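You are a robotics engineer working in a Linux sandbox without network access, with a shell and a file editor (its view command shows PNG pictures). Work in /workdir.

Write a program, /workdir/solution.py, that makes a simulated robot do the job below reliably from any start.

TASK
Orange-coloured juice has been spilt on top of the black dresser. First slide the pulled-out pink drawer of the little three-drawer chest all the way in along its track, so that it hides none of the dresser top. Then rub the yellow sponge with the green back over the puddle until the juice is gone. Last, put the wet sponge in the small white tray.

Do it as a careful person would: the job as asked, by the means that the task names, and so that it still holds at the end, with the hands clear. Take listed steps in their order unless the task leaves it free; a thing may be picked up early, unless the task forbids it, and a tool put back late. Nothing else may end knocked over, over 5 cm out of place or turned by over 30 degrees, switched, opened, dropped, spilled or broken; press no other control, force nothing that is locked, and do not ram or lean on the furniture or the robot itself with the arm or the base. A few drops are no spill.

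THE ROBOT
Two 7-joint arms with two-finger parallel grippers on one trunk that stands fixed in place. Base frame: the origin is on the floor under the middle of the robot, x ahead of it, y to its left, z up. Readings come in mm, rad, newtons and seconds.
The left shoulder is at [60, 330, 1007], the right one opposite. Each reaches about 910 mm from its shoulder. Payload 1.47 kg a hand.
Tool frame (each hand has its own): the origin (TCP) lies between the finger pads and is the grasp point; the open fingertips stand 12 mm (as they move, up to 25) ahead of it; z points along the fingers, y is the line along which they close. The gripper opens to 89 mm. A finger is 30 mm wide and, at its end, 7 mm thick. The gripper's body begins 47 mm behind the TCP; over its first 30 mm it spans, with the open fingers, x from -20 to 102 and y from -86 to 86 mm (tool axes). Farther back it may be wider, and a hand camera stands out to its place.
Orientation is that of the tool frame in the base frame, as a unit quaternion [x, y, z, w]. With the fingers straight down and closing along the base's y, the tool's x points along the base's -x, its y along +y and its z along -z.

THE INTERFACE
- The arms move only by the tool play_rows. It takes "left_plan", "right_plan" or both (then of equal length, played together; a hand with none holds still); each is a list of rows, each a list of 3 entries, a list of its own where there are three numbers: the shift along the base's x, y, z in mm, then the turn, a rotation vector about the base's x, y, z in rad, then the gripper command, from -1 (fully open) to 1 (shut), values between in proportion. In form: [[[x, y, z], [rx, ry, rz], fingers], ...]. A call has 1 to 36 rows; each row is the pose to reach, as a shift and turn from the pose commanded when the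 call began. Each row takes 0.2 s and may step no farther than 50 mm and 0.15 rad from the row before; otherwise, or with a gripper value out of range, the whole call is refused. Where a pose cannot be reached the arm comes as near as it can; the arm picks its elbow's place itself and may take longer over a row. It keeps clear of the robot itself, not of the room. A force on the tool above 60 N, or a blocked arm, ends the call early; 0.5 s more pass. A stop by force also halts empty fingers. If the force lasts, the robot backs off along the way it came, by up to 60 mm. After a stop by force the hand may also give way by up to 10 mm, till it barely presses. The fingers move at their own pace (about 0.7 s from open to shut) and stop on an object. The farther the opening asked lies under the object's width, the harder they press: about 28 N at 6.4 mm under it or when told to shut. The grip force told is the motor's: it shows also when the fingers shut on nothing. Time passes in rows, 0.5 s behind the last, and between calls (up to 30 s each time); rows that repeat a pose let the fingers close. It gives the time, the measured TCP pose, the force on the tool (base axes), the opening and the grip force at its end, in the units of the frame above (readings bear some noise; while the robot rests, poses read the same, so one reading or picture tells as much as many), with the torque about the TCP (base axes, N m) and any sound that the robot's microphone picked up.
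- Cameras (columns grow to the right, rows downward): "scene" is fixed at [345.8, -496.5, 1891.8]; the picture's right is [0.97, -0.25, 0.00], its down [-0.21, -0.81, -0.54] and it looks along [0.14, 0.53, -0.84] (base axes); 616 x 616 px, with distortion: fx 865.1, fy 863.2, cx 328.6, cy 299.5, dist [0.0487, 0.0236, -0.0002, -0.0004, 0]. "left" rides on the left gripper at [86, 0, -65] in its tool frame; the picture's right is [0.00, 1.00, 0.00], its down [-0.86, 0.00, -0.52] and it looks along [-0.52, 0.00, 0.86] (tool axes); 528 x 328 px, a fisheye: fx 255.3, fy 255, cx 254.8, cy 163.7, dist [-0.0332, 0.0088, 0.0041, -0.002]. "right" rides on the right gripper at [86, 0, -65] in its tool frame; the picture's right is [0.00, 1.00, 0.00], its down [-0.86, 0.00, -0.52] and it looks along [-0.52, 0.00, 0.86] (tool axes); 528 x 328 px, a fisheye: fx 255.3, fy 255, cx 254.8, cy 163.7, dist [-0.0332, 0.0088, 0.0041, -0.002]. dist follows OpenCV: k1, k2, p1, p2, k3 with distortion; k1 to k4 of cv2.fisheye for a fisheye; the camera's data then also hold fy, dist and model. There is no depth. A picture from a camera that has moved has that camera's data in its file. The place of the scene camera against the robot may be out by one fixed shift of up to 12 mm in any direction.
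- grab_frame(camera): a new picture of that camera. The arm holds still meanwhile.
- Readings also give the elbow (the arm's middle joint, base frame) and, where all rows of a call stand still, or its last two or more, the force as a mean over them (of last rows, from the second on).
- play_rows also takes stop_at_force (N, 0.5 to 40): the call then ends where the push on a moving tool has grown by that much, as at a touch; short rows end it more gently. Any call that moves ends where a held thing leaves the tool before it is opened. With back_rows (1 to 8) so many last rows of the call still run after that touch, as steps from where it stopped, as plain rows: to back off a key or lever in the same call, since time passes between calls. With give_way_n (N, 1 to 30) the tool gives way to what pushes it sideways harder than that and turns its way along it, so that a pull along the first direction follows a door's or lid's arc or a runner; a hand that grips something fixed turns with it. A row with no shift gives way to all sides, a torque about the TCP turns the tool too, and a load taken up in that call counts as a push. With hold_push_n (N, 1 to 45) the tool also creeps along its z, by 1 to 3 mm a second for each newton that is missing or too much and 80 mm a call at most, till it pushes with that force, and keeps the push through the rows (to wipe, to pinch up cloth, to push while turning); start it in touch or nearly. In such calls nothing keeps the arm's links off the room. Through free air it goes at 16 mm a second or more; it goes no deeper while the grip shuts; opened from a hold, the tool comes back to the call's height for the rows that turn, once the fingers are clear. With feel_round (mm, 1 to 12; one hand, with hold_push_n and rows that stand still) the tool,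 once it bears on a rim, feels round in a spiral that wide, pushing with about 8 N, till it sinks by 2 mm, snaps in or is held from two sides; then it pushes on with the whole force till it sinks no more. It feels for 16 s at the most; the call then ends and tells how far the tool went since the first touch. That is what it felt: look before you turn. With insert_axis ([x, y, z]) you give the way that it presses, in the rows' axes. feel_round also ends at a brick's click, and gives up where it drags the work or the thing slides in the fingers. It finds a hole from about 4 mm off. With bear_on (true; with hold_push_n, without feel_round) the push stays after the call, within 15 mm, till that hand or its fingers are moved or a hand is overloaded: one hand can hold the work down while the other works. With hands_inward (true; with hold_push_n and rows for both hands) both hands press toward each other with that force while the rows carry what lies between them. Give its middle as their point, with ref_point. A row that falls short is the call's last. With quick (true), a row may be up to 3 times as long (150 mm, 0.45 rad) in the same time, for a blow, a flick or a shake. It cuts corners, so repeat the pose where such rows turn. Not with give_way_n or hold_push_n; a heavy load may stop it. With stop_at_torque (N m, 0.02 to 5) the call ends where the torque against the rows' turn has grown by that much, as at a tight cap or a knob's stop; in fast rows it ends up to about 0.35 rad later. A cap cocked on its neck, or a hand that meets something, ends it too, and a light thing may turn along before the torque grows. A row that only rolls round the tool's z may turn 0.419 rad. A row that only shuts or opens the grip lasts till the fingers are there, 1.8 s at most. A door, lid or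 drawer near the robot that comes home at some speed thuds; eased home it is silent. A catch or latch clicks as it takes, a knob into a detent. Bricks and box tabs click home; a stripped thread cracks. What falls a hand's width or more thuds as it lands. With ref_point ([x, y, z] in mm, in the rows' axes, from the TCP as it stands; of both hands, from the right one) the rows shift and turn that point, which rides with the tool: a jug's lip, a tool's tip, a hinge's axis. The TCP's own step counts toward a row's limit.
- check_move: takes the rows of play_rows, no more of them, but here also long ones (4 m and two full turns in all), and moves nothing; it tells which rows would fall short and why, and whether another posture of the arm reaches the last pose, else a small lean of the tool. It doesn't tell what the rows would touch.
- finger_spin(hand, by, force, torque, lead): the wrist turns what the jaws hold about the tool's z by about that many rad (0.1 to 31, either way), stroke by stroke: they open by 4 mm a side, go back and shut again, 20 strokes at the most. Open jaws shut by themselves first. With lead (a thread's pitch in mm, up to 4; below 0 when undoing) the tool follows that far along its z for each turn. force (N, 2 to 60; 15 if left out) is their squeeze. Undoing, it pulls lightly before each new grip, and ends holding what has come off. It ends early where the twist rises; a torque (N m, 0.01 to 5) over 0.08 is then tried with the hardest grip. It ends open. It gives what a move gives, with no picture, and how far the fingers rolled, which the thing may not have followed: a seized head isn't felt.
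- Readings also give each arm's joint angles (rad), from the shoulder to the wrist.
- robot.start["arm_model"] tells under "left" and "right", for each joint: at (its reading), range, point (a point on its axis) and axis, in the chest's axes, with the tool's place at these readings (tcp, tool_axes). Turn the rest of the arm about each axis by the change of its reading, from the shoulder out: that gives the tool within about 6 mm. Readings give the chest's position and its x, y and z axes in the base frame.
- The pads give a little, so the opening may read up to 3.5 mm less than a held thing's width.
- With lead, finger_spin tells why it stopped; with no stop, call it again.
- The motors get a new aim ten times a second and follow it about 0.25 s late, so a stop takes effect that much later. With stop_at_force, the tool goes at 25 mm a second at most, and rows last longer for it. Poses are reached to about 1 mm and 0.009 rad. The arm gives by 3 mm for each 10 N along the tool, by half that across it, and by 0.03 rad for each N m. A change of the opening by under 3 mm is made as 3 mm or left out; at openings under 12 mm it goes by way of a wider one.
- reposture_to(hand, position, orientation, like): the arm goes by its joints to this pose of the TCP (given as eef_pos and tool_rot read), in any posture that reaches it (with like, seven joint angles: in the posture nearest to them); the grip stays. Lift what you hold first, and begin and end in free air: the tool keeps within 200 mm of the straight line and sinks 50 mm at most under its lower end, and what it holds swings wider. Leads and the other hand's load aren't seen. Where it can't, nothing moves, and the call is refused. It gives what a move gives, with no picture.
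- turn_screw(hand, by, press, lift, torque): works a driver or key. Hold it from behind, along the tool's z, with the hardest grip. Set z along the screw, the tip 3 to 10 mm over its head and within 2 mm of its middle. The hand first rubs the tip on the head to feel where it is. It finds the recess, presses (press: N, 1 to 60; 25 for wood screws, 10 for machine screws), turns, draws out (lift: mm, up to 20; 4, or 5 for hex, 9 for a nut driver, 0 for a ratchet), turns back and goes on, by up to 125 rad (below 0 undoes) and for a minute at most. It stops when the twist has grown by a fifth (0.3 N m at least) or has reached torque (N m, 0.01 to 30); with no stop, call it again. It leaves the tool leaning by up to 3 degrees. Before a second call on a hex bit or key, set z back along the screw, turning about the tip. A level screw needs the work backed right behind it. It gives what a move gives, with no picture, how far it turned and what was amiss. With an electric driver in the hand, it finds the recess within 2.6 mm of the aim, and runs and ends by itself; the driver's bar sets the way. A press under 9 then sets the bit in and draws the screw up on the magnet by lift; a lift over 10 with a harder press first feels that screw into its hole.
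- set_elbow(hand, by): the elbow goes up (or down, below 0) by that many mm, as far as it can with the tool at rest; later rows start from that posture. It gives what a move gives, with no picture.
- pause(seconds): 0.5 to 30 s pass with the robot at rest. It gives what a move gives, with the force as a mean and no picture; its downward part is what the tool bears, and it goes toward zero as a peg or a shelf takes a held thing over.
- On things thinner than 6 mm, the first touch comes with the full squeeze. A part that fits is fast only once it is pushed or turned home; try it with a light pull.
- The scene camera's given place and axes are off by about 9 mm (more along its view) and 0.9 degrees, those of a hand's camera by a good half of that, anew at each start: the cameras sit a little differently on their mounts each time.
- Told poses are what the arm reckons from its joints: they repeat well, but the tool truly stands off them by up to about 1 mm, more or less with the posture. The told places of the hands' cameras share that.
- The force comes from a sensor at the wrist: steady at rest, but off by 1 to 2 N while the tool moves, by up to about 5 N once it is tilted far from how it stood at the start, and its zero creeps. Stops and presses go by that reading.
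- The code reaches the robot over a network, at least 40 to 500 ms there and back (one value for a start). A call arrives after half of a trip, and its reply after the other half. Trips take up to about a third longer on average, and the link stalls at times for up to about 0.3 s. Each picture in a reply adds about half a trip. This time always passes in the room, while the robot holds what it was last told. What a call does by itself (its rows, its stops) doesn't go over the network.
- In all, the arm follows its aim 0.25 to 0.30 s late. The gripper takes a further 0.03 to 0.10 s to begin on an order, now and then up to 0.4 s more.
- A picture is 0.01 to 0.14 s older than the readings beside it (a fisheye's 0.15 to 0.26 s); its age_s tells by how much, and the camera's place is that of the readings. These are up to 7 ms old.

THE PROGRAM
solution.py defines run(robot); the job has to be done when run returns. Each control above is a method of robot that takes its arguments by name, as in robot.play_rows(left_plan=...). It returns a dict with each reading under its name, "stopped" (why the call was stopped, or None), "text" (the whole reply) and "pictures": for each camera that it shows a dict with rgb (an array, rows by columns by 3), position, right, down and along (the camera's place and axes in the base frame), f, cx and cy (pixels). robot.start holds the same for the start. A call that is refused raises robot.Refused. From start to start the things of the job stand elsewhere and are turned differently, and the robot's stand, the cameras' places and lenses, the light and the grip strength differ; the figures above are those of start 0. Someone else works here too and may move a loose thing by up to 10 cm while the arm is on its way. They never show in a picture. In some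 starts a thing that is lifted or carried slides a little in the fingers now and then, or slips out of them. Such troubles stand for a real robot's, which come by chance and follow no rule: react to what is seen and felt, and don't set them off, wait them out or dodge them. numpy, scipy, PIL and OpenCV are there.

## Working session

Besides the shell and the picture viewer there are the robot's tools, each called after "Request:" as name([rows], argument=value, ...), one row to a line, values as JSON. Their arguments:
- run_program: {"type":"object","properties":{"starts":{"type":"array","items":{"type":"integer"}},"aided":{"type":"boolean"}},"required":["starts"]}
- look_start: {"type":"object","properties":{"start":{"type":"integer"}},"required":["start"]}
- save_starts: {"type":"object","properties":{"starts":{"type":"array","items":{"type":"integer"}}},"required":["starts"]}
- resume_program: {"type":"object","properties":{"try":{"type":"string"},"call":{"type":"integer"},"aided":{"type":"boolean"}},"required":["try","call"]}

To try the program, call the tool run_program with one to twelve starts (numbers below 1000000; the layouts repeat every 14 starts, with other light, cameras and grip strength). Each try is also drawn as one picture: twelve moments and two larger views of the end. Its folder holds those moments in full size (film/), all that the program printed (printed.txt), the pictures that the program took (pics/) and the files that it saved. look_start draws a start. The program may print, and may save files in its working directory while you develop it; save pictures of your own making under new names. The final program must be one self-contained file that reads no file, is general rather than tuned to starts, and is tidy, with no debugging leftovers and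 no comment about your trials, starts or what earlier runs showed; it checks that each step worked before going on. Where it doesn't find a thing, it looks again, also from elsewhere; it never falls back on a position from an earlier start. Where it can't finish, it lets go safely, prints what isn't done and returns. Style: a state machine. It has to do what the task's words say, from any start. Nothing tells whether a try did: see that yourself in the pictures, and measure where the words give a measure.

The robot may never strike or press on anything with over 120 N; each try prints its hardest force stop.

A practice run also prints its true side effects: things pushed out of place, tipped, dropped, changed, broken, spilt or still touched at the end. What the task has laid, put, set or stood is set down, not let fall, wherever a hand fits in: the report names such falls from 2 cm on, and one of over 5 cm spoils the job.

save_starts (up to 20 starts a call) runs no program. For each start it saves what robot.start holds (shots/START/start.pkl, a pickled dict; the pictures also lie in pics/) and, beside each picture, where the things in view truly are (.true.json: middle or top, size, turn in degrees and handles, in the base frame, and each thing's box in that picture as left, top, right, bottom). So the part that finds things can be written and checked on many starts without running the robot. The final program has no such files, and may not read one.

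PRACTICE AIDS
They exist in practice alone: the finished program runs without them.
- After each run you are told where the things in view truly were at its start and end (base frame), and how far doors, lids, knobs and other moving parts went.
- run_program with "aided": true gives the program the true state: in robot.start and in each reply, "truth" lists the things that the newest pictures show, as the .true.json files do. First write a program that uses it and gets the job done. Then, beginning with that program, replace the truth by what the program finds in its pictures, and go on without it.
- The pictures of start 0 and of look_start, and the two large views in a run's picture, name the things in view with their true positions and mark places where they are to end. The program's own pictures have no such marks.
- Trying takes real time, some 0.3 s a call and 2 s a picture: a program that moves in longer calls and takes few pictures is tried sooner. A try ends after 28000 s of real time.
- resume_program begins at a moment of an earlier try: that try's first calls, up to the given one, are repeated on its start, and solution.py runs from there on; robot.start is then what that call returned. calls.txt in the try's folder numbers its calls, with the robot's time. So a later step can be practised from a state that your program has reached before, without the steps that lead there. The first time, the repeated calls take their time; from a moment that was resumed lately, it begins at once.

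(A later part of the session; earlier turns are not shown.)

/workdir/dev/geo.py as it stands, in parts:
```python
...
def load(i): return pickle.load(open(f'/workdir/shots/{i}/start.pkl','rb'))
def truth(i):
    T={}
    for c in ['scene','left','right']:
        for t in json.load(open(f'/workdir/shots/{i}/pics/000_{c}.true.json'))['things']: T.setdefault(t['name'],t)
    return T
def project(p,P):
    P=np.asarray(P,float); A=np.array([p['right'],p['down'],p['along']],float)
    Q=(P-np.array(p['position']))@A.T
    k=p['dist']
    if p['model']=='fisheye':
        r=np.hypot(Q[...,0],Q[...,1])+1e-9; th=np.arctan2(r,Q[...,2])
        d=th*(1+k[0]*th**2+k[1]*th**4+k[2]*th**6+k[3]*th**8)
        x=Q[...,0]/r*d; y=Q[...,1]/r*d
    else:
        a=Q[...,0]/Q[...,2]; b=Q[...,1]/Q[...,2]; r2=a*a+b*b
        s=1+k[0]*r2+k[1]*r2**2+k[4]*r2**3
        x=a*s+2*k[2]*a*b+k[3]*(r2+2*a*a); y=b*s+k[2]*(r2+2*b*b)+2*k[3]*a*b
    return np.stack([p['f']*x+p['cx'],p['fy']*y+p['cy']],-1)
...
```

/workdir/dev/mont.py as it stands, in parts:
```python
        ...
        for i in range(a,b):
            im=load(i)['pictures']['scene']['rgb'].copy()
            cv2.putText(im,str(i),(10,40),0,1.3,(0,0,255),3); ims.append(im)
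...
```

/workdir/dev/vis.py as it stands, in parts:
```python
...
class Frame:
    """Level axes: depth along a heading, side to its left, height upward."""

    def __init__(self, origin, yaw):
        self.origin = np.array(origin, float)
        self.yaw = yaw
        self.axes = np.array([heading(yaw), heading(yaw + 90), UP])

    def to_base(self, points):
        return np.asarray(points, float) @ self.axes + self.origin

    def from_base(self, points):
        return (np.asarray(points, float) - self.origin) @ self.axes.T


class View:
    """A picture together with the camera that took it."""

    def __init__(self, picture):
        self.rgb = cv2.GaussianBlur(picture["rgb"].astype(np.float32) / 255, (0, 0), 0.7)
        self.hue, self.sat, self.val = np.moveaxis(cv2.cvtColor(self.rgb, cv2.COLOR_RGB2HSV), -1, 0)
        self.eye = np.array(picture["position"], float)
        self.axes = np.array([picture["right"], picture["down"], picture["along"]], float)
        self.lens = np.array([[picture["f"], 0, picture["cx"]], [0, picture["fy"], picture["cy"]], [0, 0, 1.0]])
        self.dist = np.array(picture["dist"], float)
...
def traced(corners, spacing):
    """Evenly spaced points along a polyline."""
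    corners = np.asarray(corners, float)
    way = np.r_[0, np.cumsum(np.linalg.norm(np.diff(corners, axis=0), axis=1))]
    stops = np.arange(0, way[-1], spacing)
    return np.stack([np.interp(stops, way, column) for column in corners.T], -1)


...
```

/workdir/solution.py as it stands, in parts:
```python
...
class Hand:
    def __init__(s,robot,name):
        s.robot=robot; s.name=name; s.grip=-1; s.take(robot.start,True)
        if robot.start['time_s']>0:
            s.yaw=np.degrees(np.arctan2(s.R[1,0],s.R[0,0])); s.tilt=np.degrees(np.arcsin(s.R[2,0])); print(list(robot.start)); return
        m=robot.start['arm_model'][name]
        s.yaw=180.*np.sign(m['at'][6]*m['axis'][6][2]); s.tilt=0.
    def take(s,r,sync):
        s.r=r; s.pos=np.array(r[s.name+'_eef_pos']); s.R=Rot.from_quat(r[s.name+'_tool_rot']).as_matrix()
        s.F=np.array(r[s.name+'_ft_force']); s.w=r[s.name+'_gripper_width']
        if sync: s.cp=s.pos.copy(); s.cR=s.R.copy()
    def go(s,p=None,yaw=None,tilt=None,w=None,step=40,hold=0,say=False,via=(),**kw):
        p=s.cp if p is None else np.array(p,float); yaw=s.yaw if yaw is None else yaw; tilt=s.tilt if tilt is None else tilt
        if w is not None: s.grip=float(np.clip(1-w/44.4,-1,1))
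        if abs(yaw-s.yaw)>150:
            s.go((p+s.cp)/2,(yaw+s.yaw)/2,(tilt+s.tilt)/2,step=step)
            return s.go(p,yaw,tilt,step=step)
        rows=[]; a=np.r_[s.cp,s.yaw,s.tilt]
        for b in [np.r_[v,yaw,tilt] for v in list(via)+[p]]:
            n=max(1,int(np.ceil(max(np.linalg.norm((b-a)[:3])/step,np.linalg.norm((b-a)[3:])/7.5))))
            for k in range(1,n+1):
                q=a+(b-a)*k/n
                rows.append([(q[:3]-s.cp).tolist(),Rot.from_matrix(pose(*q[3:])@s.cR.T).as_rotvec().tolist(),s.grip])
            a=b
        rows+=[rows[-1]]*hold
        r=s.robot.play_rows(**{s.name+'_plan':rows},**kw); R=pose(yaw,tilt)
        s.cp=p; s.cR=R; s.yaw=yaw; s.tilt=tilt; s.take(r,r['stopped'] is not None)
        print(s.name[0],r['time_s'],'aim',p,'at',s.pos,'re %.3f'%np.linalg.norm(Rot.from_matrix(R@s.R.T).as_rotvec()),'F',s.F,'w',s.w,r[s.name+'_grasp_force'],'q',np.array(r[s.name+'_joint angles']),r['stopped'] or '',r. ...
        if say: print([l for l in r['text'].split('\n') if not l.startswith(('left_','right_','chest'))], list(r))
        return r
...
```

```bash
cd /workdir; cat > dev/main.py <<'E'
"""Shut the pink drawer, wipe up the juice with the sponge and lay the sponge in the white tray.

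The right hand pushes the drawer, the left hand does the rest. Lengths are in mm, angles in degrees.

Places are given in the dresser's frame, which is measured at the start: its origin lies on the
dresser top under the middle of the shut drawer's lip; depth runs into the chest, side to the left,
height upward. A pose is (depth, side, height, yaw). A hand's yaw is the way its camera sticks out,
and its tilt leans the fingers toward that side.
"""
from collections import Counter
from enum import Enum, auto

import cv2
import numpy as np
from scipy import ndimage
from scipy.spatial.transform import Rotation

# The robot.
ROW_TIME = 0.2
OPEN = 88.8
LEFT_SHOULDER = np.array([60.0, 330.0, 1007.0])
WRIST_BACK, WRIST_OFFSET, ARM_SPAN = 247.0, 76.0, 640.0
FINGER_OUTLINE = [(-15, 44.4, -22), (-15, 44.4, 12), (15, 44.4, 12), (15, 51.4, 12),
                  (15, 51.4, -2), (15, 54, -3), (15, 54, -25)]

# Postures close to the trunk, in the base frame.
LEFT_REST = (390, 200, 1130, -10)
RIGHT_REST = (330, -430, 1130, 170)
RIGHT_LOOKOUTS = [(310, -230, 1150, 170), (310, -380, 1200, 170), (310, -90, 1200, 170)]

# Sizes of the things.
FACE_SETBACK, FACE_FOOT, DRAWER_PITCH = 5.0, 8.0, 73.0
BLUE_MIDDLE = (3.0, 0.0, 112.0)
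CHEST_HALF_WIDTH = 82.0
SPONGE_LENGTH, SPONGE_WIDTH, SPONGE_HEIGHT = 90.0, 60.0, 31.0
TRAY_LENGTH, TRAY_WIDTH, TRAY_HEIGHT = 144.0, 120.0, 24.0

# The clear part of the dresser top. Bottles stand behind it, low boxes at its left end.
TOP_DEPTHS, TOP_SIDES = (-135.0, 134.0), (-78.0, 525.0)
BOTTLE_HEIGHT, BOX_HEIGHT = 200.0, 60.0

# Shutting the drawer.
DRAWER_LOOKS = [(-265, 0, 235, 170), (-130, 0, 215, 170)]
GAP_LOOK = (-80, 0, 270, 170)
LOOK_TILT, PUSH_TILT, PUSH_YAW, PUSH_HEIGHT = -16.0, -35.0, 172.0, 47.0
PUSH_LEAD = 21.0        # from the TCP to the lip that the fingers push
PUSH_RESERVE = 25.0     # left for the second push, after the gap has been measured closely
PUSH_HOME = 3.5         # pushed beyond the measured gap
FLUSH = 3.5

# Handling the sponge.
SURVEY_LOOKS = [(-90, 300, 245, -5), (-140, 150, 200, -30), (-40, 400, 245, 0), (-30, 240, 190, -15)]
TILT = 33.0
MARGIN = 10.0           # kept between the hand and other things
HOVER_HEIGHT, GRIP_HEIGHT, CARRY_HEIGHT = 115.0, 37.0, 78.0
GRIP_OPENING, SLIDE_OPENING, RELEASE_OPENING = 34.0, 36.0, 70.0
GRIP_LEAD = 5.0         # from the TCP forward to the middle of the held sponge
SLIDE_FORCE, RUB_FORCE = 7.0, 5.5
RUB_YAW, RUB_LAPS, RUB_ROUNDS = -45.0, 4, 7
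FILM_CHANGE = 0.05


class Failure(Exception):
    """The job cannot go on."""


# ---------------------------------------------------------------- geometry

def heading(yaw):
    return np.array([np.cos(np.radians(yaw)), np.sin(np.radians(yaw)), 0.0])


def tool_axes(yaw, tilt):
    return Rotation.from_euler("ZY", [yaw, -tilt], degrees=True).as_matrix() @ np.diag([1.0, -1.0, -1.0])


def lattice(*ranges):
    """All combinations of the values, along the last axis."""
    return np.stack(np.meshgrid(*ranges, indexing="ij"), -1).astype(float)


def combinations(*ranges):
    return lattice(*ranges).reshape(-1, len(ranges))


def level_grid(depths, sides, height, step):
    return lattice(np.arange(*depths, step), np.arange(*sides, step), [height])[:, :, 0]


def traced(corners, spacing):
    """Evenly spaced points along a polyline."""
    corners = np.asarray(corners, float)
    way = np.r_[0, np.cumsum(np.linalg.norm(np.diff(corners, axis=0), axis=1))]
    stops = np.linspace(0, way[-1], int(way[-1] / spacing) + 2)
    return np.stack([np.interp(stops, way, column) for column in corners.T], -1)


def rounded_box(length, width, radius):
    around = np.array([heading(yaw) for yaw in np.arange(7.5, 370, 15)])
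    return traced(radius * around + np.sign(around) * [length / 2 - radius, width / 2 - radius, 0], 4.0)


def placed(points, poses):
    """Points given in a thing's own level axes, for each of its poses."""
    poses = np.asarray(poses, float)[..., None, :]
    flat = (points[:, 0] + 1j * points[:, 1]) * np.exp(1j * np.radians(poses[..., 3]))
    return np.stack(np.broadcast_arrays(flat.real, flat.imag, points[:, 2]), -1) + poses[..., :3]


def at_height(pose, height):
    pose = np.array(pose, float)
    pose[..., 2] = height
    return pose


def apart(first, second):
    """How far two poses of an oblong differ; a degree counts as a millimetre."""
    return np.hypot(np.linalg.norm(first[:2] - second[:2]), (first[3] - second[3] + 90) % 180 - 90)


def crossing(sightings):
    """The point where two of the rays (eye, way) meet best, or None."""
    best, point = 45.0, None
    for k, (eye, way) in enumerate(sightings):
        for other_eye, other_way in sightings[:k]:
            ranges = np.linalg.lstsq(np.stack([way, -other_way], 1), other_eye - eye, rcond=None)[0]
            ends = eye + ranges[0] * way, other_eye + ranges[1] * other_way
            miss = np.linalg.norm(ends[0] - ends[1])
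            if miss < best and way @ other_way < 0.95 and ranges.min() > 150:
                best, point = miss, np.mean(ends, 0)
    return point


class Frame:
    """Level axes: depth along a heading, side to its left, height upward."""

    def __init__(self, origin, yaw):
        self.origin, self.yaw = np.array(origin, float), yaw
        self.axes = np.array([heading(yaw), heading(yaw + 90), [0, 0, 1]])

    def to_base(self, points):
        return np.asarray(points, float) @ self.axes + self.origin

    def from_base(self, points):
        return (np.asarray(points, float) - self.origin) @ self.axes.T

    def moved(self, depth=0.0, side=0.0, height=0.0, yaw=0.0):
        return Frame(self.to_base([depth, side, height]), self.yaw + yaw)


BASE = Frame((0, 0, 0), 0.0)
SPONGE = rounded_box(SPONGE_LENGTH + 2, SPONGE_WIDTH + 2, 6.0)
TRAY = rounded_box(TRAY_LENGTH, TRAY_WIDTH, 25.0)


# ---------------------------------------------------------------- seeing

class View:
    """A picture together with the camera that took it."""

    def __init__(self, picture, eye_shift=0.0):
        self.rgb = cv2.GaussianBlur(picture["rgb"].astype(np.float32) / 255, (0, 0), 0.7)
        self.eye = np.array(picture["position"], float) + eye_shift
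        self.axes = np.array([picture["right"], picture["down"], picture["along"]], float)
        self.lens = np.array([[picture["f"], 0, picture["cx"]], [0, picture["fy"], picture["cy"]], [0, 0, 1.0]])
        self.dist = np.array(picture["dist"], float)
        self.fisheye = picture["model"] == "fisheye"

    def ray(self, mask):
        """The eye and the way toward the middle of a mask."""
        row, column = ndimage.center_of_mass(mask)
        undistort = cv2.fisheye.undistortPoints if self.fisheye else cv2.undistortPoints
        way = np.append(undistort(np.array([[[column, row]]]), self.lens, self.dist), 1) @ self.axes
        return self.eye, way / np.linalg.norm(way)

    def project(self, points):
        """Pixels of base-frame points in a hand camera's picture."""
        x, y, z = np.moveaxis((points - self.eye) @ self.axes.T, -1, 0)
        off_axis = np.hypot(x, y) + 1e-9
        angle = np.arctan2(off_axis, z)
        scale = angle * np.polyval([*self.dist[::-1], 1], angle ** 2) / off_axis
        return np.stack([x * scale, y * scale], -1) * self.lens.diagonal()[:2] + self.lens[:2, 2]

    def sample(self, image, points):
        return read(image, self.project(points))

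    def edge_step(self, image, outlines):
        """How much the image rises across each point of the outlines, from their right to their left."""
        pixels = self.project(outlines)
        tangent = np.gradient(pixels, axis=-2)
        across = 2.0 * tangent[..., ::-1] * [1, -1] / np.linalg.norm(tangent, axis=-1, keepdims=True)
        return read(image, pixels + across) - read(image, pixels - across)

    def blobs(self, hue, spread, saturations, least_value, least_area):
        hues, saturation, value = np.moveaxis(cv2.cvtColor(self.rgb, cv2.COLOR_RGB2HSV), -1, 0)
        mask = ((abs((hues - hue + 180) % 360 - 180) < spread) & (value > least_value)
                & (saturation > saturations[0]) & (saturation <= saturations[1]))
        return parts(ndimage.binary_opening(mask), least_area)


def read(image, pixels):
    return cv2.remap(image.astype(np.float32), pixels.astype(np.float32), None, cv2.INTER_LINEAR)


def parts(mask, least_area):
    labels, count = ndimage.label(mask)
    areas = np.bincount(labels.ravel())
    return [labels == k for k in range(1, count + 1) if areas[k] >= least_area]


def ramp(values, low, high):
    return np.clip((values - low) / (high - low), 0, 1)


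def climb(score, start, steps):
    """The best parameters near start and their score, by a shrinking pattern search."""
    best = np.array(start, float)
    pattern = combinations(*[[0, -step, step] if step else [0] for step in steps])
    for shrink in np.repeat([1, 0.5, 0.25], [6, 3, 3]):
        trials = best + shrink * pattern
        best = trials[score(trials).argmax()]
    return best, score(best[None])[0]


def camera_error(view, tcp, axes):
    """The camera's shift, in tool axes, that lays the open fingers' outline on their picture, and the fit."""
    outline, light = traced(FINGER_OUTLINE, 2.0), np.log(view.rgb.max(-1) + 0.03)

    def score(shifts):
        steps = [side * view.edge_step(light, tcp + (outline * [1, side, 1] - shifts[:, None]) @ axes.T)
                 for side in (1, -1)]
        return np.tanh(2.5 * np.concatenate(steps, -1)).mean(-1)

    coarse = combinations(*[np.arange(-18, 18.1, 1.5)] * 3)
    return climb(score, coarse[score(coarse).argmax()], [0.6] * 3)


def drawer_masks(view):
    """The pink drawer and the blue one, which lies between pink and green; None if they are not in view."""
    pinks = view.blobs(345, 26, (0.25, 0.7), 0.25, 150)
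    greens = view.blobs(142, 20, (0.33, 1.0), 0.3, 60)
    best, found = 10, None
    for blue in view.blobs(213, 20, (0.42, 1.0), 0.13, 60):
        close = ndimage.distance_transform_edt(~blue) < 0.6 * np.sqrt(blue.sum())
        green = max(((blob & close).sum() for blob in greens), default=0)
        for pink in pinks:
            score = min(green, (pink & close).sum())
            if score > best:
                best, found = score, (pink, blue)
    return found


def face_foot(view, mask, frame, height):
    """The middle and yaw, as a pose, of a drawer face's lower edge, if that edge lies at this height."""
    grid = level_grid((-230, 130), (-130, 130), height, 1.0)
    inside = view.sample(mask, frame.to_base(grid)) > 0.5
    columns = np.flatnonzero(inside.any(0))
    if len(columns) < 50:
        return None
    depth, side, _ = grid[inside.argmax(0)[columns], columns].T
    straight = np.zeros(len(side), bool)
    for slope in np.arange(-0.4, 0.4, 0.01):
        offset = depth - slope * side
        agree = abs(offset[:, None] - offset) < 1.3
        straight = max(straight, agree[agree.sum(1).argmax()], key=np.sum)
    if straight.sum() < 45:
        return None
    slope = np.polyfit(side[straight], depth[straight], 1)[0]
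    return np.array([depth[straight].mean(), side[straight].mean(), height, -np.degrees(np.arctan(slope))])


def drawer_gap(view, masks, frame):
    """How far the pink drawer's face stands out before the shut blue one's, or None."""
    pink = face_foot(view, masks[0], frame, FACE_FOOT)
    blue = face_foot(view, masks[1], frame, FACE_FOOT + DRAWER_PITCH)
    return None if pink is None or blue is None else blue[0] - pink[0]


def drawer_frame(views, masks, frame):
    """The frame under the open drawer's lip, from its face's lower edge in a far and a near view."""
    for _ in range(3):
        feet = [face_foot(view, mask[0], frame, FACE_FOOT) for view, mask in zip(views, masks)]
        if any(foot is None for foot in feet):
            return None
        to_eyes = [frame.from_base(view.eye) - foot[:3] for view, foot in zip(views, feet)]
        far, near = (way / way[2] for way in to_eyes)
        rise = (feet[1][0] - feet[0][0]) / (far[0] - near[0])
        depth, side, _ = feet[1][:3] + rise * near
        frame = frame.moved(depth - FACE_SETBACK, side, rise, feet[1][3])
    return frame if abs(rise) < 5 else None


class TopView:
    """What lies on the dresser top in one view. Colours are taken relative to the bare top's."""

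    def __init__(self, view, frame):
        self.view, self.frame = view, frame
        colours = view.sample(view.rgb, frame.to_base(level_grid((-120, 100), (100, 400), 0, 5.0)))
        bare = np.median(colours[colours.min(-1) > 0.02], 0)
        self.red, self.green, self.blue = np.moveaxis(np.log((view.rgb + 0.02) / (bare + 0.02)), -1, 0)
        self.greenness = ramp(self.green - np.maximum(self.red, self.blue), 0.08, 0.3)
        self.whiteness = ramp(np.minimum(self.green, self.blue), 0.45, 0.95)

    def search(self, likeness, outline, height):
        """The rough pose on the clear top at which an outline encloses the likeness best."""
        step = 3.0
        grid = level_grid(np.add(TOP_DEPTHS, (-60, 40)), np.add(TOP_SIDES, (0, 90)), height, step)
        chart = self.view.sample(likeness, self.frame.to_base(grid))
        on_top = (room_clearance(grid[..., None, :]) > 15) & (grid[..., 0] > TOP_DEPTHS[0])
        best = (-np.inf,)
        for yaw in range(-90, 90, 6):
            kernel = np.zeros((81, 81), np.float32)
            for scale, weight in ((1.25, -1), (1.0, 1)):
                corners = placed(outline * scale, (0, 0, 0, yaw))[:, 1::-1] / step + 40
                cv2.fillPoly(kernel, [corners.round().astype(np.int32)], weight)
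            match = cv2.filter2D(chart, -1, kernel, borderType=cv2.BORDER_CONSTANT)[on_top]
            best = max(best, (match.max(), *grid[on_top][match.argmax()], yaw))
        return best[1:]

    def fit(self, likeness, outline, pose, height_step=0.0):
        """The pose near the given one that lays an outline on the likeness' edge; None if none does."""
        def score(poses):
            return self.view.edge_step(likeness, self.frame.to_base(placed(outline, poses))).mean(-1)

        pose, fit = climb(score, pose, [1.5, 1.5, height_step, 2.0])
        return pose if fit > 0.4 else None

    def sponge(self):
        return self.fit(self.greenness, SPONGE, self.search(self.greenness, SPONGE, SPONGE_HEIGHT), 1.0)

    def tray(self):
        return self.fit(self.whiteness, TRAY, self.search(self.whiteness, TRAY, TRAY_HEIGHT), 3.0)

    def tray_end(self, pose):
        """The tray's pose from its forward end alone, which shows past the held sponge."""
        outline = np.roll(TRAY[:-1], len(TRAY) // 2, 0)
        return self.fit(self.whiteness, outline[outline[:, 0] > 20], pose)

    def sponge_lead(self, hand):
        """How far the held sponge's middle lies ahead of the TCP, from its forward end; None if not held."""
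        strip = level_grid((-10, 100), (-8, 9), SPONGE_HEIGHT - GRIP_HEIGHT, 1.0)
        green = self.view.sample(self.greenness, self.frame.moved(*hand).to_base(strip)).mean(1) > 0.5
        return strip[green, 0, 0].max() - SPONGE_LENGTH / 2 if green.sum() > 15 else None

    def juice(self, sides):
        """The points of the top before the chest, between these sides, where liquid stands."""
        grid = level_grid((TOP_DEPTHS[0] + 8, 3), sides, 0, 1.0)
        orange = (self.red > 0.55) & (self.red - self.blue > 0.3) & (self.green - self.blue > 0.12)
        wet = parts(self.view.sample(orange, self.frame.to_base(grid)) > 0.5, 8)
        return [grid[part] for part in wet]

    def film(self, grid):
        """The orange tint of the top over a grid, smoothed."""
        tint = ndimage.gaussian_filter(self.view.sample(self.red - self.blue, self.frame.to_base(grid)), 5)
        return tint - np.median(tint)


# ---------------------------------------------------------------- planning for the left hand

def hand_hull(opening):
    """Points on the tilted hand, in level axes from its TCP."""
    fingertip = np.interp(opening, [0, 45, 60, 76, OPEN], [25, 23, 21, 17, 12])
    slices = [(-15, 15, opening / 2 + 7, fingertip), (-15, 15, opening / 2 + 13, -25),
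              (-15, 15, 53 + 0.4 * opening, -60), (-20, 25, 52, -47), (-55, -32, 15, -80),
              (-50, 50, 52, -140), (-50, 50, 50, -250), (85, 97, 13, -58), (85, 110, 13, -80)]
    points = [combinations([back, front], np.linspace(-half, half, 7), [z]) for back, front, half, z in slices]
    return np.concatenate(points) @ tool_axes(0, TILT).T


def tip_drop(opening):
    """How far the fingertips hang below the TCP."""
    return -hand_hull(opening)[:, 2].min()


def room_clearance(points):
    """The least distance of each set of points from the chest, the bottles and the boxes."""
    depth, side, height = np.moveaxis(points, -1, 0)
    chest = np.maximum(-depth, side - CHEST_HALF_WIDTH)
    bottles = np.maximum(TOP_DEPTHS[1] - depth, height - BOTTLE_HEIGHT)
    boxes = np.maximum(TOP_SIDES[1] - side, height - BOX_HEIGHT)
    return np.minimum.reduce([chest, bottles, boxes]).min(-1)


def outside_tray(points, tray):
    """How far each point lies outside the tray's rim as seen from above; below 0 inside."""
    local = abs(Frame(tray[:3], tray[3]).from_base(points))
    return np.maximum(local[..., 0] - TRAY_LENGTH / 2, local[..., 1] - TRAY_WIDTH / 2)


class Planner:
    """Picks poses of the left hand that are in reach and clear of the things around."""

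    def __init__(self, frame, tray=None):
        self.shoulder, self.tray = frame.from_base(LEFT_SHOULDER), tray

    def clearance(self, points):
        if self.tray is None:
            return room_clearance(points)
        to_tray = np.maximum(outside_tray(points, self.tray), points[..., 2] - TRAY_HEIGHT).min(-1)
        return np.minimum(room_clearance(points), to_tray + MARGIN / 2)

    def spare_reach(self, poses):
        along_tool = np.outer([-WRIST_BACK, 1 - WRIST_BACK], tool_axes(0, TILT)[:, 2])
        wrist, beyond = np.moveaxis(placed(along_tool, poses) - self.shoulder, -2, 0)
        along = (wrist * (beyond - wrist)).sum(-1)
        across = np.sqrt((wrist ** 2).sum(-1) - along ** 2)
        return ARM_SPAN - np.hypot(along, across - WRIST_OFFSET)

    def slack(self, poses, opening):
        """What each pose has to spare in room and reach; below 0 it is not to be used."""
        room = self.clearance(placed(hand_hull(opening), poses)) - MARGIN
        return np.minimum(room, self.spare_reach(poses))

    def route(self, start, goal, opening):
        """Poses from start to goal, drawn back toward the robot as far as needed to pass."""
        ends = np.array([start, goal], float)
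        needed = min(0, self.slack(ends, opening).min()) - 1
        for limit in (np.inf, 0, -40, -80, -120):
            drawn = np.minimum(ends, [limit, np.inf, np.inf, np.inf])
            poses = [ends[0], *drawn, ends[1]]
            if self.slack(traced(poses, 10), opening).min() >= needed:
                break
        return poses[1:]

    def grips(self, sponges, lead=GRIP_LEAD, opening=OPEN):
        """For each sponge pose the better of the two hand poses that hold it so, and its slack."""
        sponges = np.atleast_2d(sponges)
        hands = np.stack([sponges, sponges])
        hands[..., 3] = [(sponges[:, 3] - least) % 180 + least for least in (-125, -100)]
        hands[..., :3] = placed(np.array([[-lead, 0, 0]]), at_height(hands, GRIP_HEIGHT))[..., 0, :]
        slack = self.slack(at_height(hands, tip_drop(opening)), opening)
        return hands[slack.argmax(0), np.arange(len(sponges))], slack.max(0)

    def slide(self, sponge):
        """Hand poses that press on the sponge's back and draw it the shortest way to where it can be gripped."""
        sponge = at_height(sponge, 0)
        height = SPONGE_HEIGHT + tip_drop(SLIDE_OPENING)
        presses = combinations(range(-25, 26, 5), range(-20, 21, 5), [height], np.arange(-80, 31, 10) - sponge[3])
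        tips = placed(np.outer([-1, 1], [0, SLIDE_OPENING / 2 + 3, 0]), presses)
        presses = presses[(abs(tips[..., :2]) < [SPONGE_LENGTH / 2 - 7, SPONGE_WIDTH / 2 - 7]).all((1, 2))]
        moves = combinations(range(-140, 61, 10), range(-100, 101, 10), [0], range(-45, 46, 15))
        goals = sponge + moves[np.linalg.norm(moves * [1, 1, 0, 1.3], axis=1).argsort()]
        goals = goals[(self.grips(goals)[1] > MARGIN) & (goals[:, 0] > TOP_DEPTHS[0] + 45) & (goals[:, 1] > 0)]
        for goal in goals[:400]:
            way = np.linspace(sponge, goal, 6)
            room = self.clearance(placed(SPONGE, way))
            if room.min() < min(room[0] - 1, MARGIN):
                continue
            hands = np.dstack([placed(presses[:, :3], way), way[:, 3:] + presses[:, 3]])
            slack = self.slack(hands, SLIDE_OPENING).min(0)
            if slack.max() >= 0:
                merit = np.minimum(slack, MARGIN) - np.linalg.norm(presses[:, :2], axis=1) + 0.01 * slack
                return hands[:, np.where(slack >= 0, merit, -np.inf).argmax()]
        return None

    def lay_down(self, tray, lead):
        """The hand pose that holds the sponge in the middle of the tray, lengthwise if there is room."""
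        turns = np.array([0, -8, 8, -16, 16, -24, 24, 90, 82, 98])
        hands, slack = self.grips(tray + np.outer(turns, [0, 0, 0, 1]), lead, RELEASE_OPENING)
        best = np.minimum(slack, 0).argmax()
        return hands[best] if slack[best] > -0.7 * MARGIN else None


def rub_lap(spill, lead):
    """A closed lap of hand poses, lane by lane from the chest outward, that takes the sponge over all the spill."""
    turned = (0, 0, 0, RUB_YAW)
    pad, hull = placed(SPONGE + [lead, 0, 0], turned), placed(hand_hull(GRIP_OPENING), turned)
    deepest = min(FACE_SETBACK - 2 - pad[:, 0].max(), -MARGIN / 2 - hull[:, 0].max())
    far = min(spill[:, 0].max() + 25 - pad[:, 0].max(), deepest)
    near = min(spill[:, 0].min() - 25 - pad[:, 0].min(), far)
    ends = np.array([spill[:, 1].max() + 15, spill[:, 1].min() - 12]) - pad[:, 1].mean()
    lanes = np.linspace(far, near, 2 if far - near < 45 else 4)
    lap = [(lane, side, GRIP_HEIGHT, RUB_YAW) for k, lane in enumerate(lanes) for side in ends[::(-1) ** k]]
    return np.array(lap + lap[:1])


# ---------------------------------------------------------------- moving

class Hand:
    """One arm, moved by poses in a level frame."""

    def __init__(self, robot, name):
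        self.robot, self.name = robot, name
        self.reading = robot.start
        model = robot.start["arm_model"][name]
        wrist_side = np.sign(model["at"][6] * model["axis"][6][2])
        self.aim = np.array([0, 0, 0, 180 * wrist_side, 0])
        self.aim_at_reading()
        self.opening = OPEN
        self.eye_shift = None

    def told(self, key):
        return np.array(self.reading[f"{self.name}_{key}"])

    def axes(self):
        return Rotation.from_quat(self.told("tool_rot")).as_matrix()

    def pose(self, frame):
        return np.append(frame.from_base(self.aim[:3]), self.aim[3] - frame.yaw)

    def holds(self):
        return self.opening == GRIP_OPENING and self.told("grasp_force") > 1.5

    def aim_at_reading(self):
        self.aim_axes = self.axes()
        x, y, z = self.aim_axes[:, 0]
        yaw = self.aim[3] + (np.degrees(np.arctan2(y, x)) - self.aim[3] + 180) % 360 - 180
        self.aim = np.array([*self.told("eef_pos"), yaw, np.degrees(np.arcsin(z))])

    def play(self, path, **options):
        """Play base-frame aims (x, y, z, yaw, tilt), a row each. False if the robot stopped on the way."""
        size = 36 if np.ptp(np.array(path)[:, 3]) < 140 else 20
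        for first in range(0, len(path), size):
            aims = path[first:first + size]
            rows = [[(aim[:3] - self.aim[:3]).tolist(),
                     Rotation.from_matrix(tool_axes(*aim[3:]) @ self.aim_axes.T).as_rotvec().tolist(),
                     1 - 2 * self.opening / OPEN] for aim in aims]
            self.reading = self.robot.play_rows(**{f"{self.name}_plan": rows}, **options)
            self.aim, self.aim_axes = aims[-1], tool_axes(*aims[-1][3:])
            if self.reading["stopped"]:
                self.aim_at_reading()
                return False
        return True

    def sweep(self, frame, poses, speed, tilt=None, **options):
        """Go through poses at a speed in mm/s and come to rest. False if the robot stopped on the way."""
        tilt = TILT if tilt is None else tilt
        path = [self.aim]
        for pose in poses:
            goal = np.array([*frame.to_base(pose[:3]), pose[3] + frame.yaw, tilt])
            way = goal - path[-1]
            rows = max(np.linalg.norm(way[:3]) / (speed * ROW_TIME), np.linalg.norm(way[3:]) / 7.5)
            path += list(np.linspace(path[-1], goal, int(np.ceil(rows - 1e-6)) + 1)[1:])
        return self.play(path[1:] + path[-1:] * 2, **options)

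    def go(self, frame, poses, speed=200.0, tilt=None):
        """Go through free air and make sure of arriving. False if the hand did not."""
        for way in (poses, poses[-1:]):
            if not self.sweep(frame, way, speed, tilt):
                return False
            if np.linalg.norm(self.told("eef_pos") - self.aim[:3]) < 3:
                return True
            self.aim_at_reading()
        return False

    def set_opening(self, opening):
        if opening != self.opening:
            self.opening = opening
            self.play([self.aim] * 3)

    def touch_down(self, frame, lowest):
        """Sink slowly, to this height at most. The height at which the hand met something, or None."""
        if self.sweep(frame, [at_height(self.pose(frame), lowest)], 12.0, stop_at_force=3.0):
            return None
        return self.pose(frame)[2]

    def press(self, frame, height, force):
        """Sink to about this height, till the hand bears down with the force. The height aimed at, or None."""
        pose, free = self.pose(frame), self.told("ft_force")[2]
        for _ in range(5):
            if not self.sweep(frame, [at_height(pose, height)], 40.0):
                return None
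            missing = force - (self.told("ft_force")[2] - free)
            if missing < 0.8:
                return height
            height -= min(1.5 * missing, 3.5)
        return None

    def look(self):
        picture = self.robot.grab_frame(camera=self.name)["pictures"][self.name]
        return View(picture, 0.0 if self.eye_shift is None else self.axes() @ self.eye_shift)

    def calibrate(self):
        """Find how the camera sits on its mount, unless that is known."""
        if self.eye_shift is None:
            shift, fit = camera_error(self.look(), self.told("eef_pos"), self.axes())
            if fit > 0.5:
                self.eye_shift = shift


# ---------------------------------------------------------------- the job

class State(Enum):
    FIND_CHEST = auto()
    MEASURE_DRAWER = auto()
    PUSH_DRAWER = auto()
    CHECK_DRAWER = auto()
    SURVEY = auto()
    APPROACH_SPONGE = auto()
    SLIDE_SPONGE = auto()
    GRIP_SPONGE = auto()
    CHECK_JUICE = auto()
    RUB = auto()
    APPROACH_TRAY = auto()
    LAY_IN_TRAY = auto()
    LET_GO = auto()
    DONE = auto()


class Job:
    """The state machine. Each state is the method of its name and returns the next state."""

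    MOST_VISITS = 25

    def __init__(self, robot):
        self.robot = robot
        self.left, self.right = Hand(robot, "left"), Hand(robot, "right")
        self.frame = None
        self.gap = None                 # how far the pink drawer stands out
        self.pushed_home = False
        self.sponge = self.tray = None  # poses as last seen
        self.slide = None               # planned hand poses that draw the sponge clear
        self.lead = GRIP_LEAD
        self.top_felt = False
        self.spill = np.empty((0, 3))   # every point at which juice was seen
        self.watch = None               # the pose from which the spill is checked, and the grid checked
        self.film = None
        self.rounds = 0
        self.shut = self.rubbed = self.clean = self.laid = False

    def run(self):
        state, visits = State.FIND_CHEST, Counter()
        try:
            while state is not State.DONE:
                visits[state] += 1
                if visits[state] > self.MOST_VISITS:
                    raise Failure(f"{state.name} keeps failing")
                state = getattr(self, state.name.lower())()
        except (Failure, self.robot.Refused) as trouble:
            print(f"Giving up: {trouble}.")
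        self.withdraw()
        steps = {"the pink drawer is not shut": self.shut, "the juice is not all gone": self.clean,
                 "the sponge is not in the tray": self.laid}
        undone = [words for words, done in steps.items() if not done]
        print("Not done: " + "; ".join(undone) + "." if undone else "The job is done.")

    # The drawer.

    def find_chest(self):
        """Place the chest roughly, where the sight lines of two cameras to its blue drawer cross."""
        self.left.go(BASE, [LEFT_REST])
        self.left.calibrate()
        views = [View(picture) for picture in self.robot.start["pictures"].values()]
        if self.frame is not None:
            views = [View(self.robot.grab_frame(camera="scene")["pictures"]["scene"])]
        sightings = []
        for lookout in [None, *RIGHT_LOOKOUTS]:
            if lookout:
                self.right.go(BASE, [lookout], tilt=LOOK_TILT)
                views = [self.right.look()]
            sightings += [view.ray(masks[1]) for view in views if (masks := drawer_masks(view))]
            blue = crossing(sightings)
            if blue is not None:
                self.frame = Frame(blue - BLUE_MIDDLE, 0.0)
                return State.MEASURE_DRAWER
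        raise Failure("the chest is not to be seen")

    def measure_drawer(self):
        """Fix the dresser's frame and the drawer's travel from two close views."""
        views = []
        for pose in DRAWER_LOOKS:
            self.right.go(self.frame, [pose], tilt=LOOK_TILT)
            views.append(self.right.look())
        masks = [drawer_masks(view) for view in views]
        lip = drawer_frame(views, masks, self.frame) if all(masks) else None
        self.gap = None if lip is None else drawer_gap(views[0], masks[0], lip.moved(depth=100))
        if self.gap is None:
            return State.FIND_CHEST
        self.frame = lip.moved(depth=self.gap)
        return State.PUSH_DRAWER

    def push_drawer(self):
        """Push along the track. The chest stands loose, so the last stretch is measured anew before it is pushed."""
        def behind(lip):
            return lip - PUSH_LEAD, 0, PUSH_HEIGHT, PUSH_YAW

        self.pushed_home = self.gap < 2 * PUSH_RESERVE
        start, end = behind(-self.gap - 30), behind(PUSH_HOME if self.pushed_home else -PUSH_RESERVE)
        self.right.set_opening(0.0)
        if not self.right.go(self.frame, [at_height(start, 120), start], 150.0, PUSH_TILT):
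            raise Failure("the right hand does not get to the drawer")
        if self.right.sweep(self.frame, [np.subtract(end, (12, 0, 0, 0))], 25.0, PUSH_TILT, stop_at_force=15.0):
            self.right.sweep(self.frame, [end], 10.0, PUSH_TILT, stop_at_force=15.0)
        reached = self.right.pose(self.frame)
        self.frame = self.frame.moved(depth=reached[0] + PUSH_LEAD)
        self.right.go(self.frame, [behind(-25), at_height(behind(-60), 90)], 150.0, PUSH_TILT)
        return State.CHECK_DRAWER

    def check_drawer(self):
        """The drawer is shut when its face is flush with the blue drawer's."""
        self.right.opening = OPEN
        for pose in (GAP_LOOK, *DRAWER_LOOKS[::-1]):
            self.right.go(self.frame, [pose], tilt=LOOK_TILT)
            view = self.right.look()
            masks = drawer_masks(view)
            gap = drawer_gap(view, masks, self.frame) if masks else None
            if gap is not None:
                break
        else:
            raise Failure("the drawer is not to be seen after the push")
        if self.pushed_home and gap < FLUSH:
            self.shut = True
            self.right.go(BASE, [RIGHT_REST], tilt=0.0)
            return State.SURVEY
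        if gap > self.gap - 1:
            raise Failure("the drawer does not slide in")
        self.gap, self.frame = gap, self.frame.moved(depth=gap)
        return State.PUSH_DRAWER

    # Taking up the sponge.

    def survey(self):
        """Find the sponge, the tray and the juice from above, and see whether the job is done."""
        self.tray = None
        for pose in SURVEY_LOOKS:
            self.travel(pose, OPEN)
            self.left.calibrate()
            top = self.look()
            tray = top.tray()
            if tray is not None:
                self.tray = at_height(tray, TRAY_HEIGHT)
                if not self.top_felt:
                    top.frame = self.frame = self.frame.moved(height=tray[2] - TRAY_HEIGHT)
            self.sponge = top.sponge()
            if self.sponge is not None and not len(self.spill):
                puddles = [wet for wet in top.juice(TOP_SIDES)
                           if np.linalg.norm(wet.mean(0)[:2] - self.sponge[:2]) > 0.7 * SPONGE_LENGTH]
                self.spill = max(puddles, key=len, default=self.spill)
            if self.sponge is not None and self.tray is not None and len(self.spill):
                self.laid = self.rubbed and outside_tray(placed(SPONGE, self.sponge), self.tray).max() < -3
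                return State.DONE if self.laid else State.APPROACH_SPONGE
        missing = "sponge" if self.sponge is None else "tray" if self.tray is None else "juice"
        raise Failure(f"the {missing} is not to be seen")

    def approach_sponge(self):
        """Hover where the sponge can be gripped, or else drawn clear, and see that it still lies there."""
        planner = Planner(self.frame, None if self.sponge_on_tray() else self.tray)
        (hand,), (slack,) = planner.grips(self.sponge)
        self.slide = None if slack >= 0 else planner.slide(self.sponge)
        if self.slide is not None:
            arrived = self.travel(at_height(self.slide[0], HOVER_HEIGHT + 30), SLIDE_OPENING)
        elif slack > -0.7 * MARGIN:
            arrived = self.travel(at_height(hand, HOVER_HEIGHT), OPEN)
        else:
            raise Failure("there is no room to take the sponge")
        expected, self.sponge = self.sponge, self.look().sponge()
        if self.sponge is None or not arrived:
            return State.SURVEY
        if apart(self.sponge, expected) > 5:
            return State.APPROACH_SPONGE
        return State.GRIP_SPONGE if self.slide is None else State.SLIDE_SPONGE

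    def slide_sponge(self):
        """Draw the sponge clear with the fingertips on its back."""
        start = self.slide[0]
        if self.left.go(self.frame, [at_height(start, start[2] + 12)], 150.0):
            height = self.left.press(self.frame, start[2] - 7, SLIDE_FORCE)
            if height is not None:
                self.left.sweep(self.frame, at_height(self.slide, height), 50.0)
        self.lift(HOVER_HEIGHT)
        return State.SURVEY

    def grip_sponge(self):
        """Feel down to the top on both sides of the sponge, then pinch it a little higher and lift it."""
        floor = tip_drop(OPEN)
        self.lift(floor + SPONGE_HEIGHT + 15 + (TRAY_HEIGHT if self.sponge_on_tray() else 0))
        touch = self.left.touch_down(self.frame, floor - 12)
        rise = 0.0 if touch is None else touch - floor
        if not self.sponge_on_tray():
            if rise > 12:
                self.lift(HOVER_HEIGHT)
                return State.SURVEY
            self.frame, self.top_felt, rise = self.frame.moved(height=rise), touch is not None, 0.0
        self.lift(GRIP_HEIGHT + rise)
        self.left.set_opening(GRIP_OPENING)
        self.lift(CARRY_HEIGHT + rise / 2)
        if not self.left.holds():
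            return State.LET_GO
        return State.APPROACH_TRAY if self.rubbed else State.CHECK_JUICE

    # Wiping.

    def check_juice(self):
        """The top is clean when no liquid stands on it and a round of rubbing no longer fades its tint."""
        if self.watch is None:
            low, high = self.spill.min(0), self.spill.max(0)
            beside = (*np.add((low + high)[:2] / 2, (52, 155)), CARRY_HEIGHT, RUB_YAW)
            self.watch = beside, level_grid((low[0] - 12, high[0] + 10), (low[1] - 30, high[1] + 25), 0, 1.0)
        beside, grid = self.watch
        top = self.carry(beside)
        if top is None:
            return State.LET_GO
        drops = top.juice((grid[..., 1].min() - 50, grid[..., 1].max()))
        self.spill = np.concatenate([self.spill, *drops])
        before, self.film = self.film, top.film(grid)
        self.clean = not drops and before is not None and (before - self.film).max() < FILM_CHANGE
        self.rubbed = self.clean or self.rounds >= RUB_ROUNDS
        return State.APPROACH_TRAY if self.rubbed else State.RUB

    def rub(self):
        """One round of laps with the sponge pressed on the top; the first lap is slow, to soak the liquid up."""
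        lap = rub_lap(self.spill, self.lead)
        film, self.film = self.film, None
        if not (self.travel(at_height(lap[0], CARRY_HEIGHT)) and self.lift(GRIP_HEIGHT + 20)):
            return State.LET_GO
        height = self.left.press(self.frame, GRIP_HEIGHT, RUB_FORCE)
        if height is None:
            return State.LET_GO
        lap = list(at_height(lap, height))
        if not (self.left.sweep(self.frame, lap, 50.0) and self.left.sweep(self.frame, lap * (RUB_LAPS - 1), 80.0)):
            return State.LET_GO
        self.film, self.rounds = film, self.rounds + 1
        self.lift(CARRY_HEIGHT)
        return State.CHECK_JUICE

    # Putting the sponge away.

    def approach_tray(self):
        """Find the tray from beside it, carry the sponge over it and see that it still stands there."""
        for offset in ((-65, -140), (-130, -60), (0, -180)):
            beside = np.clip(self.tray[:2] + offset, (TOP_DEPTHS[0] + 40, 190), (40, 400))
            top = self.carry((*beside, CARRY_HEIGHT, 0))
            if top is None:
                return State.LET_GO
            if (tray := top.tray()) is not None:
                break
        else:
            return State.LET_GO
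        self.tray = at_height(tray, TRAY_HEIGHT)
        hand = Planner(self.frame).lay_down(self.tray, self.lead)
        if hand is None:
            raise Failure("there is no room over the tray")
        top = self.carry(at_height(hand, CARRY_HEIGHT))
        if top is None:
            return State.LET_GO
        seen = top.tray_end(self.tray, hand[3])
        middle = hand[:3] + self.lead * heading(hand[3])
        if seen is None or np.linalg.norm(seen[:2] - middle[:2]) > 12:
            return State.APPROACH_TRAY
        self.left.go(self.frame, [at_height(hand + np.r_[seen[:2] - middle[:2], 0, 0], CARRY_HEIGHT - 6)])
        return State.LAY_IN_TRAY

    def lay_in_tray(self):
        """Lower the sponge till the tray's floor, not its rim, bears it."""
        touch = self.left.touch_down(self.frame, GRIP_HEIGHT - 4)
        if self.left.holds() and touch is not None and touch > GRIP_HEIGHT + 18:
            self.lift(CARRY_HEIGHT)
            return State.APPROACH_TRAY
        self.release()
        return State.SURVEY

    def let_go(self):
        """The sponge has slipped or shifted: set down what is held, to take it anew."""
        if self.left.holds():
            self.lift(max(self.left.pose(self.frame)[2], GRIP_HEIGHT + 20))
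            self.left.touch_down(self.frame, GRIP_HEIGHT - 4)
        self.release()
        return State.SURVEY

    # Shared steps of the left hand.

    def look(self):
        return TopView(self.left.look(), self.frame)

    def sponge_on_tray(self):
        return outside_tray(placed(SPONGE, self.sponge), self.tray).min() < -12

    def lift(self, height):
        """Go straight up or down to this height."""
        return self.left.go(self.frame, [at_height(self.left.pose(self.frame), height)], 120.0)

    def travel(self, pose, opening=GRIP_OPENING):
        """Go to a pose on a clear route, with the fingers at the narrower of their two openings."""
        self.left.opening = min(self.left.opening, opening)
        route = Planner(self.frame).route(self.left.pose(self.frame), pose, self.left.opening)
        arrived = self.left.go(self.frame, route, 120.0 if self.left.holds() else 200.0)
        self.left.set_opening(opening)
        return arrived

    def carry(self, pose):
        """Carry the sponge to a pose and look from there. None if it no longer sits well in the fingers."""
        if not (self.left.holds() and self.travel(pose) and self.left.holds()):
            return None
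        top = self.look()
        lead = top.sponge_lead(self.left.pose(self.frame))
        if lead is None or abs(lead - GRIP_LEAD) > 15:
            return None
        self.lead = lead
        return top

    def release(self):
        self.left.set_opening(RELEASE_OPENING)
        self.lift(HOVER_HEIGHT)

    def withdraw(self):
        """Leave both hands empty and clear of everything."""
        if self.left.holds():
            self.let_go()
        if self.shut:
            self.lift(max(self.left.pose(self.frame)[2], HOVER_HEIGHT))
            self.travel(SURVEY_LOOKS[0], OPEN)
            self.left.go(BASE, [LEFT_REST])
        else:
            here = self.right.pose(BASE)
            self.right.go(BASE, [(RIGHT_REST[0], here[1], *RIGHT_REST[2:]), RIGHT_REST], tilt=LOOK_TILT)


def run(robot):
    Job(robot).run()
E
python3 - <<'E'
s=open('/workdir/dev/main.py').read()
a=s.index('    def tray_end'); b=s.index('    def sponge_lead')
s=s[:a]+'''    def tray_end(self, pose, yaw):
        """The tray's pose from the part of its rim that shows past the sponge held over it at this yaw."""
        ahead = TRAY[:-1] @ heading(yaw - pose[3])
        from_behind = np.roll(np.arange(len(ahead)), -ahead.argmin())
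        return self.fit(self.whiteness, TRAY[from_behind[ahead[from_behind] > 20]], pose)

'''+s[b:]
open('/workdir/dev/main.py','w').write(s)
E
cat > dev/hooks.py <<'E'


# ======== development hooks
np.set_printoptions(precision=1, suppress=True, linewidth=220)
_LOG = open("log.txt", "w")
def _log(*a):
    print(*a, file=_LOG, flush=True)
def _f(v):
    if v is None: return "None"
    if isinstance(v, Frame): return f"F{v.origin}{v.yaw:.1f}"
    if isinstance(v, (tuple, list)): return "(" + ",".join(_f(x) for x in v) + ")"
    v = np.asarray(v, float)
    if v.ndim == 0: return f"{v:.2f}"
    return str(v) if v.size <= 8 else f"<{v.shape} {v.min(0)}..{v.max(0)}>" if v.ndim == 2 and v.shape[1] <= 5 else f"<{v.shape}>"
def _wrap(owner, name):
    g = globals(); f = g[name] if owner is None else getattr(owner, name)
    def w(*a, **k):
        r = f(*a, **k); _log("     ", name, _f(r)); return r
    g.__setitem__(name, w) if owner is None else setattr(owner, name, w)
for _n in ("camera_error", "drawer_gap", "drawer_frame", "crossing", "climb", "rub_lap"): _wrap(None, _n)
for _n in ("sponge", "tray", "tray_end", "sponge_lead", "juice"): _wrap(TopView, _n)
for _n in ("slide", "lay_down"): _wrap(Planner, _n)
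for _n in ("touch_down", "press"): _wrap(Hand, _n)
_J = []
_play = Hand.play
def _p(self, path, **o):
    ok = _play(self, path, **o); r = self.reading; F = _J[0].frame or BASE
    _log(f"  {self.name[0]} t={r['time_s']} aim", F.from_base(path[-1][:3]), f"yaw {path[-1][3]-F.yaw:.0f} off", F.from_base(self.told("eef_pos")) - F.from_base(path[-1][:3]),
         "re %.3f" % np.linalg.norm(Rotation.from_matrix(tool_axes(*path[-1][3:]) @ self.axes().T).as_rotvec()), "F", self.told("ft_force"), "w", self.told("gripper_width"), self.told("grasp_force"), "q", self.told("joint angles"), r["stopped"] or "", r.get("sound", ""))
    if r["stopped"] and "stop_at_force" not in o: print("STOP", r["time_s"], r["stopped"])
    return ok
Hand.play = _p
_look = Hand.look
def _l(self):
    import pickle
    v = _look(self); j = _J[0]; _J.append(0)
    pickle.dump(dict(view={**v.__dict__, "rgb": v.rgb.astype(np.float16)}, frame=j.frame and (j.frame.origin, j.frame.yaw), aim=self.aim, state=j.state, hand=self.name, tcp=self.told("eef_pos"), axes=self.axes()), open(f"look{len(_J)-1:02d}.pkl", "wb"))
    _log("    look", len(_J) - 1)
    return v
Hand.look = _l
def _state(n):
    f = getattr(Job, n)
    def w(self):
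        if not _J: _J.append(self)
        self.state = n
        t = max(self.left.reading["time_s"], self.right.reading["time_s"])
        _log(n, t, _f(self.frame)); b = self.film
        r = f(self); extra = ""
        if n == "check_juice" and b is not None and self.film is not None: extra = "(%.3f)" % (b - self.film).max(); _log("   film", extra)
        print("".join(x[:2] for x in n.split("_")) + f"@{t:.0f}" + extra, end=" ")
        return r
    setattr(Job, n, w)
for _s in State:
    if _s is not State.DONE: _state(_s.name.lower())
E
cat > dev/build.sh <<'E'
cat /workdir/dev/main.py /workdir/dev/hooks.py $1 > /workdir/solution.py
E
cat > dev/t7.py <<'E'
import sys; sys.path.insert(0,'dev')
from geo import truth, frame, load
from main import *
import time
np.set_printoptions(precision=0,suppress=True,linewidth=200)
def tp(t,F):
    if 'yaw' in t: return np.r_[F.from_base(t['centre'])[:2],24,t['yaw']-F.yaw]
    c=F.from_base(np.array([list(c[:2])+[0] for c in t['corners']])); e=max([c[1]-c[0],c[2]-c[1]],key=np.linalg.norm)
    return np.r_[F.from_base(t['centre'])[:2],31,(np.degrees(np.arctan2(e[1],e[0]))+90)%180-90]
if __name__=='__main__':
  E=[]; RR=[]
  for i in range(100):
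    T=truth(i); o,ax,lat,now=frame(T); F=Frame(o,np.degrees(np.arctan2(ax[1],ax[0])))
    V=[View(p) for p in load(i)['pictures'].values()]
    b=crossing([v.ray(m[1]) for v in V if (m:=drawer_masks(v))])
    if b is not None: E.append(F.from_base(b))
    F=F.moved(depth=3); sp,tr=tp(T['sponge'],F),tp(T['drip tray'],F); P=Planner(F,tr)
    (h,),(s,)=P.grips(sp); t0=time.time(); sl=None if s>=0 else P.slide(sp); t1=time.time()-t0
    ld=Planner(F).lay_down(tr,5); lap=rub_lap(np.array([[-111,30,0],[-21,128,0]]),5); RR.append(P.spare_reach(lap).min())
    if i<14 or (s<0 and sl is None) or ld is None or RR[-1]<3: print(i,'sp',sp,'slack %.0f'%s,'' if s>=0 else None if sl is None else (sl[0],sl[-1]-sl[0]),'%.1fs'%t1,'tray',tr,'lay',ld if ld is None else (round(ld[3]),round((ld[3]-tr[3]+90)%180-90)),'rub reach %.0f'%RR[-1])
  E=np.array(E); print(len(E),E.mean(0),E.std(0),E.min(0),E.max(0)); print(lap)
E
python3 dev/t7.py
```

```text
0 sp [ 30. 183.  31. -89.] slack 6  0.0s tray [-66. 382.  24. -60.] lay (-60, 0) rub reach 121
1 sp [ 77. 237.  31. -81.] slack -37 (array([ 77., 237.,  59., -50.]), array([-20.,   0.,   0.,  30.])) 0.1s tray [   7.  417.   24. -185.] lay (-5, 0) rub reach 101
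2 sp [ 83. 382.  31. -89.] slack -47 (array([ 78., 382.,  59., -50.]), array([-18.,  -4.,   0.,  45.])) 0.1s tray [ -63.  415.   24. -106.] lay (74, 0) rub reach 108
3 sp [ 49. 252.  31. -54.] slack 19  0.0s tray [-61. 409.  24. -96.] lay (-96, 0) rub reach 38
4 sp [ 36. 162.  31.  -1.] slack -18 (array([ 36., 162.,  59., -40.]), array([-10.,   0.,   0., -15.])) 0.0s tray [ 19. 374.  24.  49.] lay (49, 0) rub reach 100
5 sp [ 52. 161.  31.  77.] slack -26 (array([ 52., 161.,  59., -50.]), array([-30.,   0.,   0.,  15.])) 0.1s tray [ -8. 414.  24.  11.] lay (11, 0) rub reach 144
6 sp [ 47. 221.  31. -12.] slack 18  0.0s tray [-55. 376.  24.  89.] lay (-91, 0) rub reach 120
7 sp [-85. 226.  31. -67.] slack 36  0.0s tray [ 52. 420.  24. -90.] lay (74, -16) rub reach 52
8 sp [-17. 210.  31. -51.] slack 31  0.0s tray [-18. 403.  24.  -8.] lay (-8, 0) rub reach 115
9 sp [ 20. 227.  31.  32.] slack 21  0.0s tray [ 18. 396.  24.  32.] lay (32, 0) rub reach 150
10 sp [-96. 202.  31.  65.] slack 51  0.0s tray [  0. 414.  24.  82.] lay (-98, 0) rub reach 168
11 sp [-108.  209.   31.   88.] slack 54  0.0s tray [ 19. 414.  24. 175.] lay (-5, 0) rub reach 89
12 sp [ -0. 249.  31. -64.] slack 26  0.0s tray [ -9. 420.  24.  96.] lay (-92, -8) rub reach 76
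13 sp [ 51. 237.  31.   4.] slack 27  0.0s tray [ 21. 458.  24.  -0.] lay (24, 24) rub reach 85
95 [  8.  -2. 114.] [13. 10. 11.] [-32. -25.  87.] [ 40.  32. 140.]
[[-52. 147.  37. -45.]
 [-52.  22.  37. -45.]
 [-88.  22.  37. -45.]
 [-88. 147.  37. -45.]
 [-52. 147.  37. -45.]]
```

```bash
cd /workdir; python3 - <<'E'
s=open('dev/main.py').read()
s=s.replace("slack = self.slack(at_height(hands, tip_drop(opening)), opening)","slack = self.slack(at_height(hands, tip_drop(OPEN)) if opening == OPEN else hands, opening)")
s=s.replace("BLUE_MIDDLE = (3.0, 0.0, 112.0)","BLUE_MIDDLE = (6.0, 0.0, 112.0)")
open('dev/main.py','w').write(s)
E
sh dev/build.sh; python3 -c "import solution" ; rm -f log.txt
```

```text
(no output)
```

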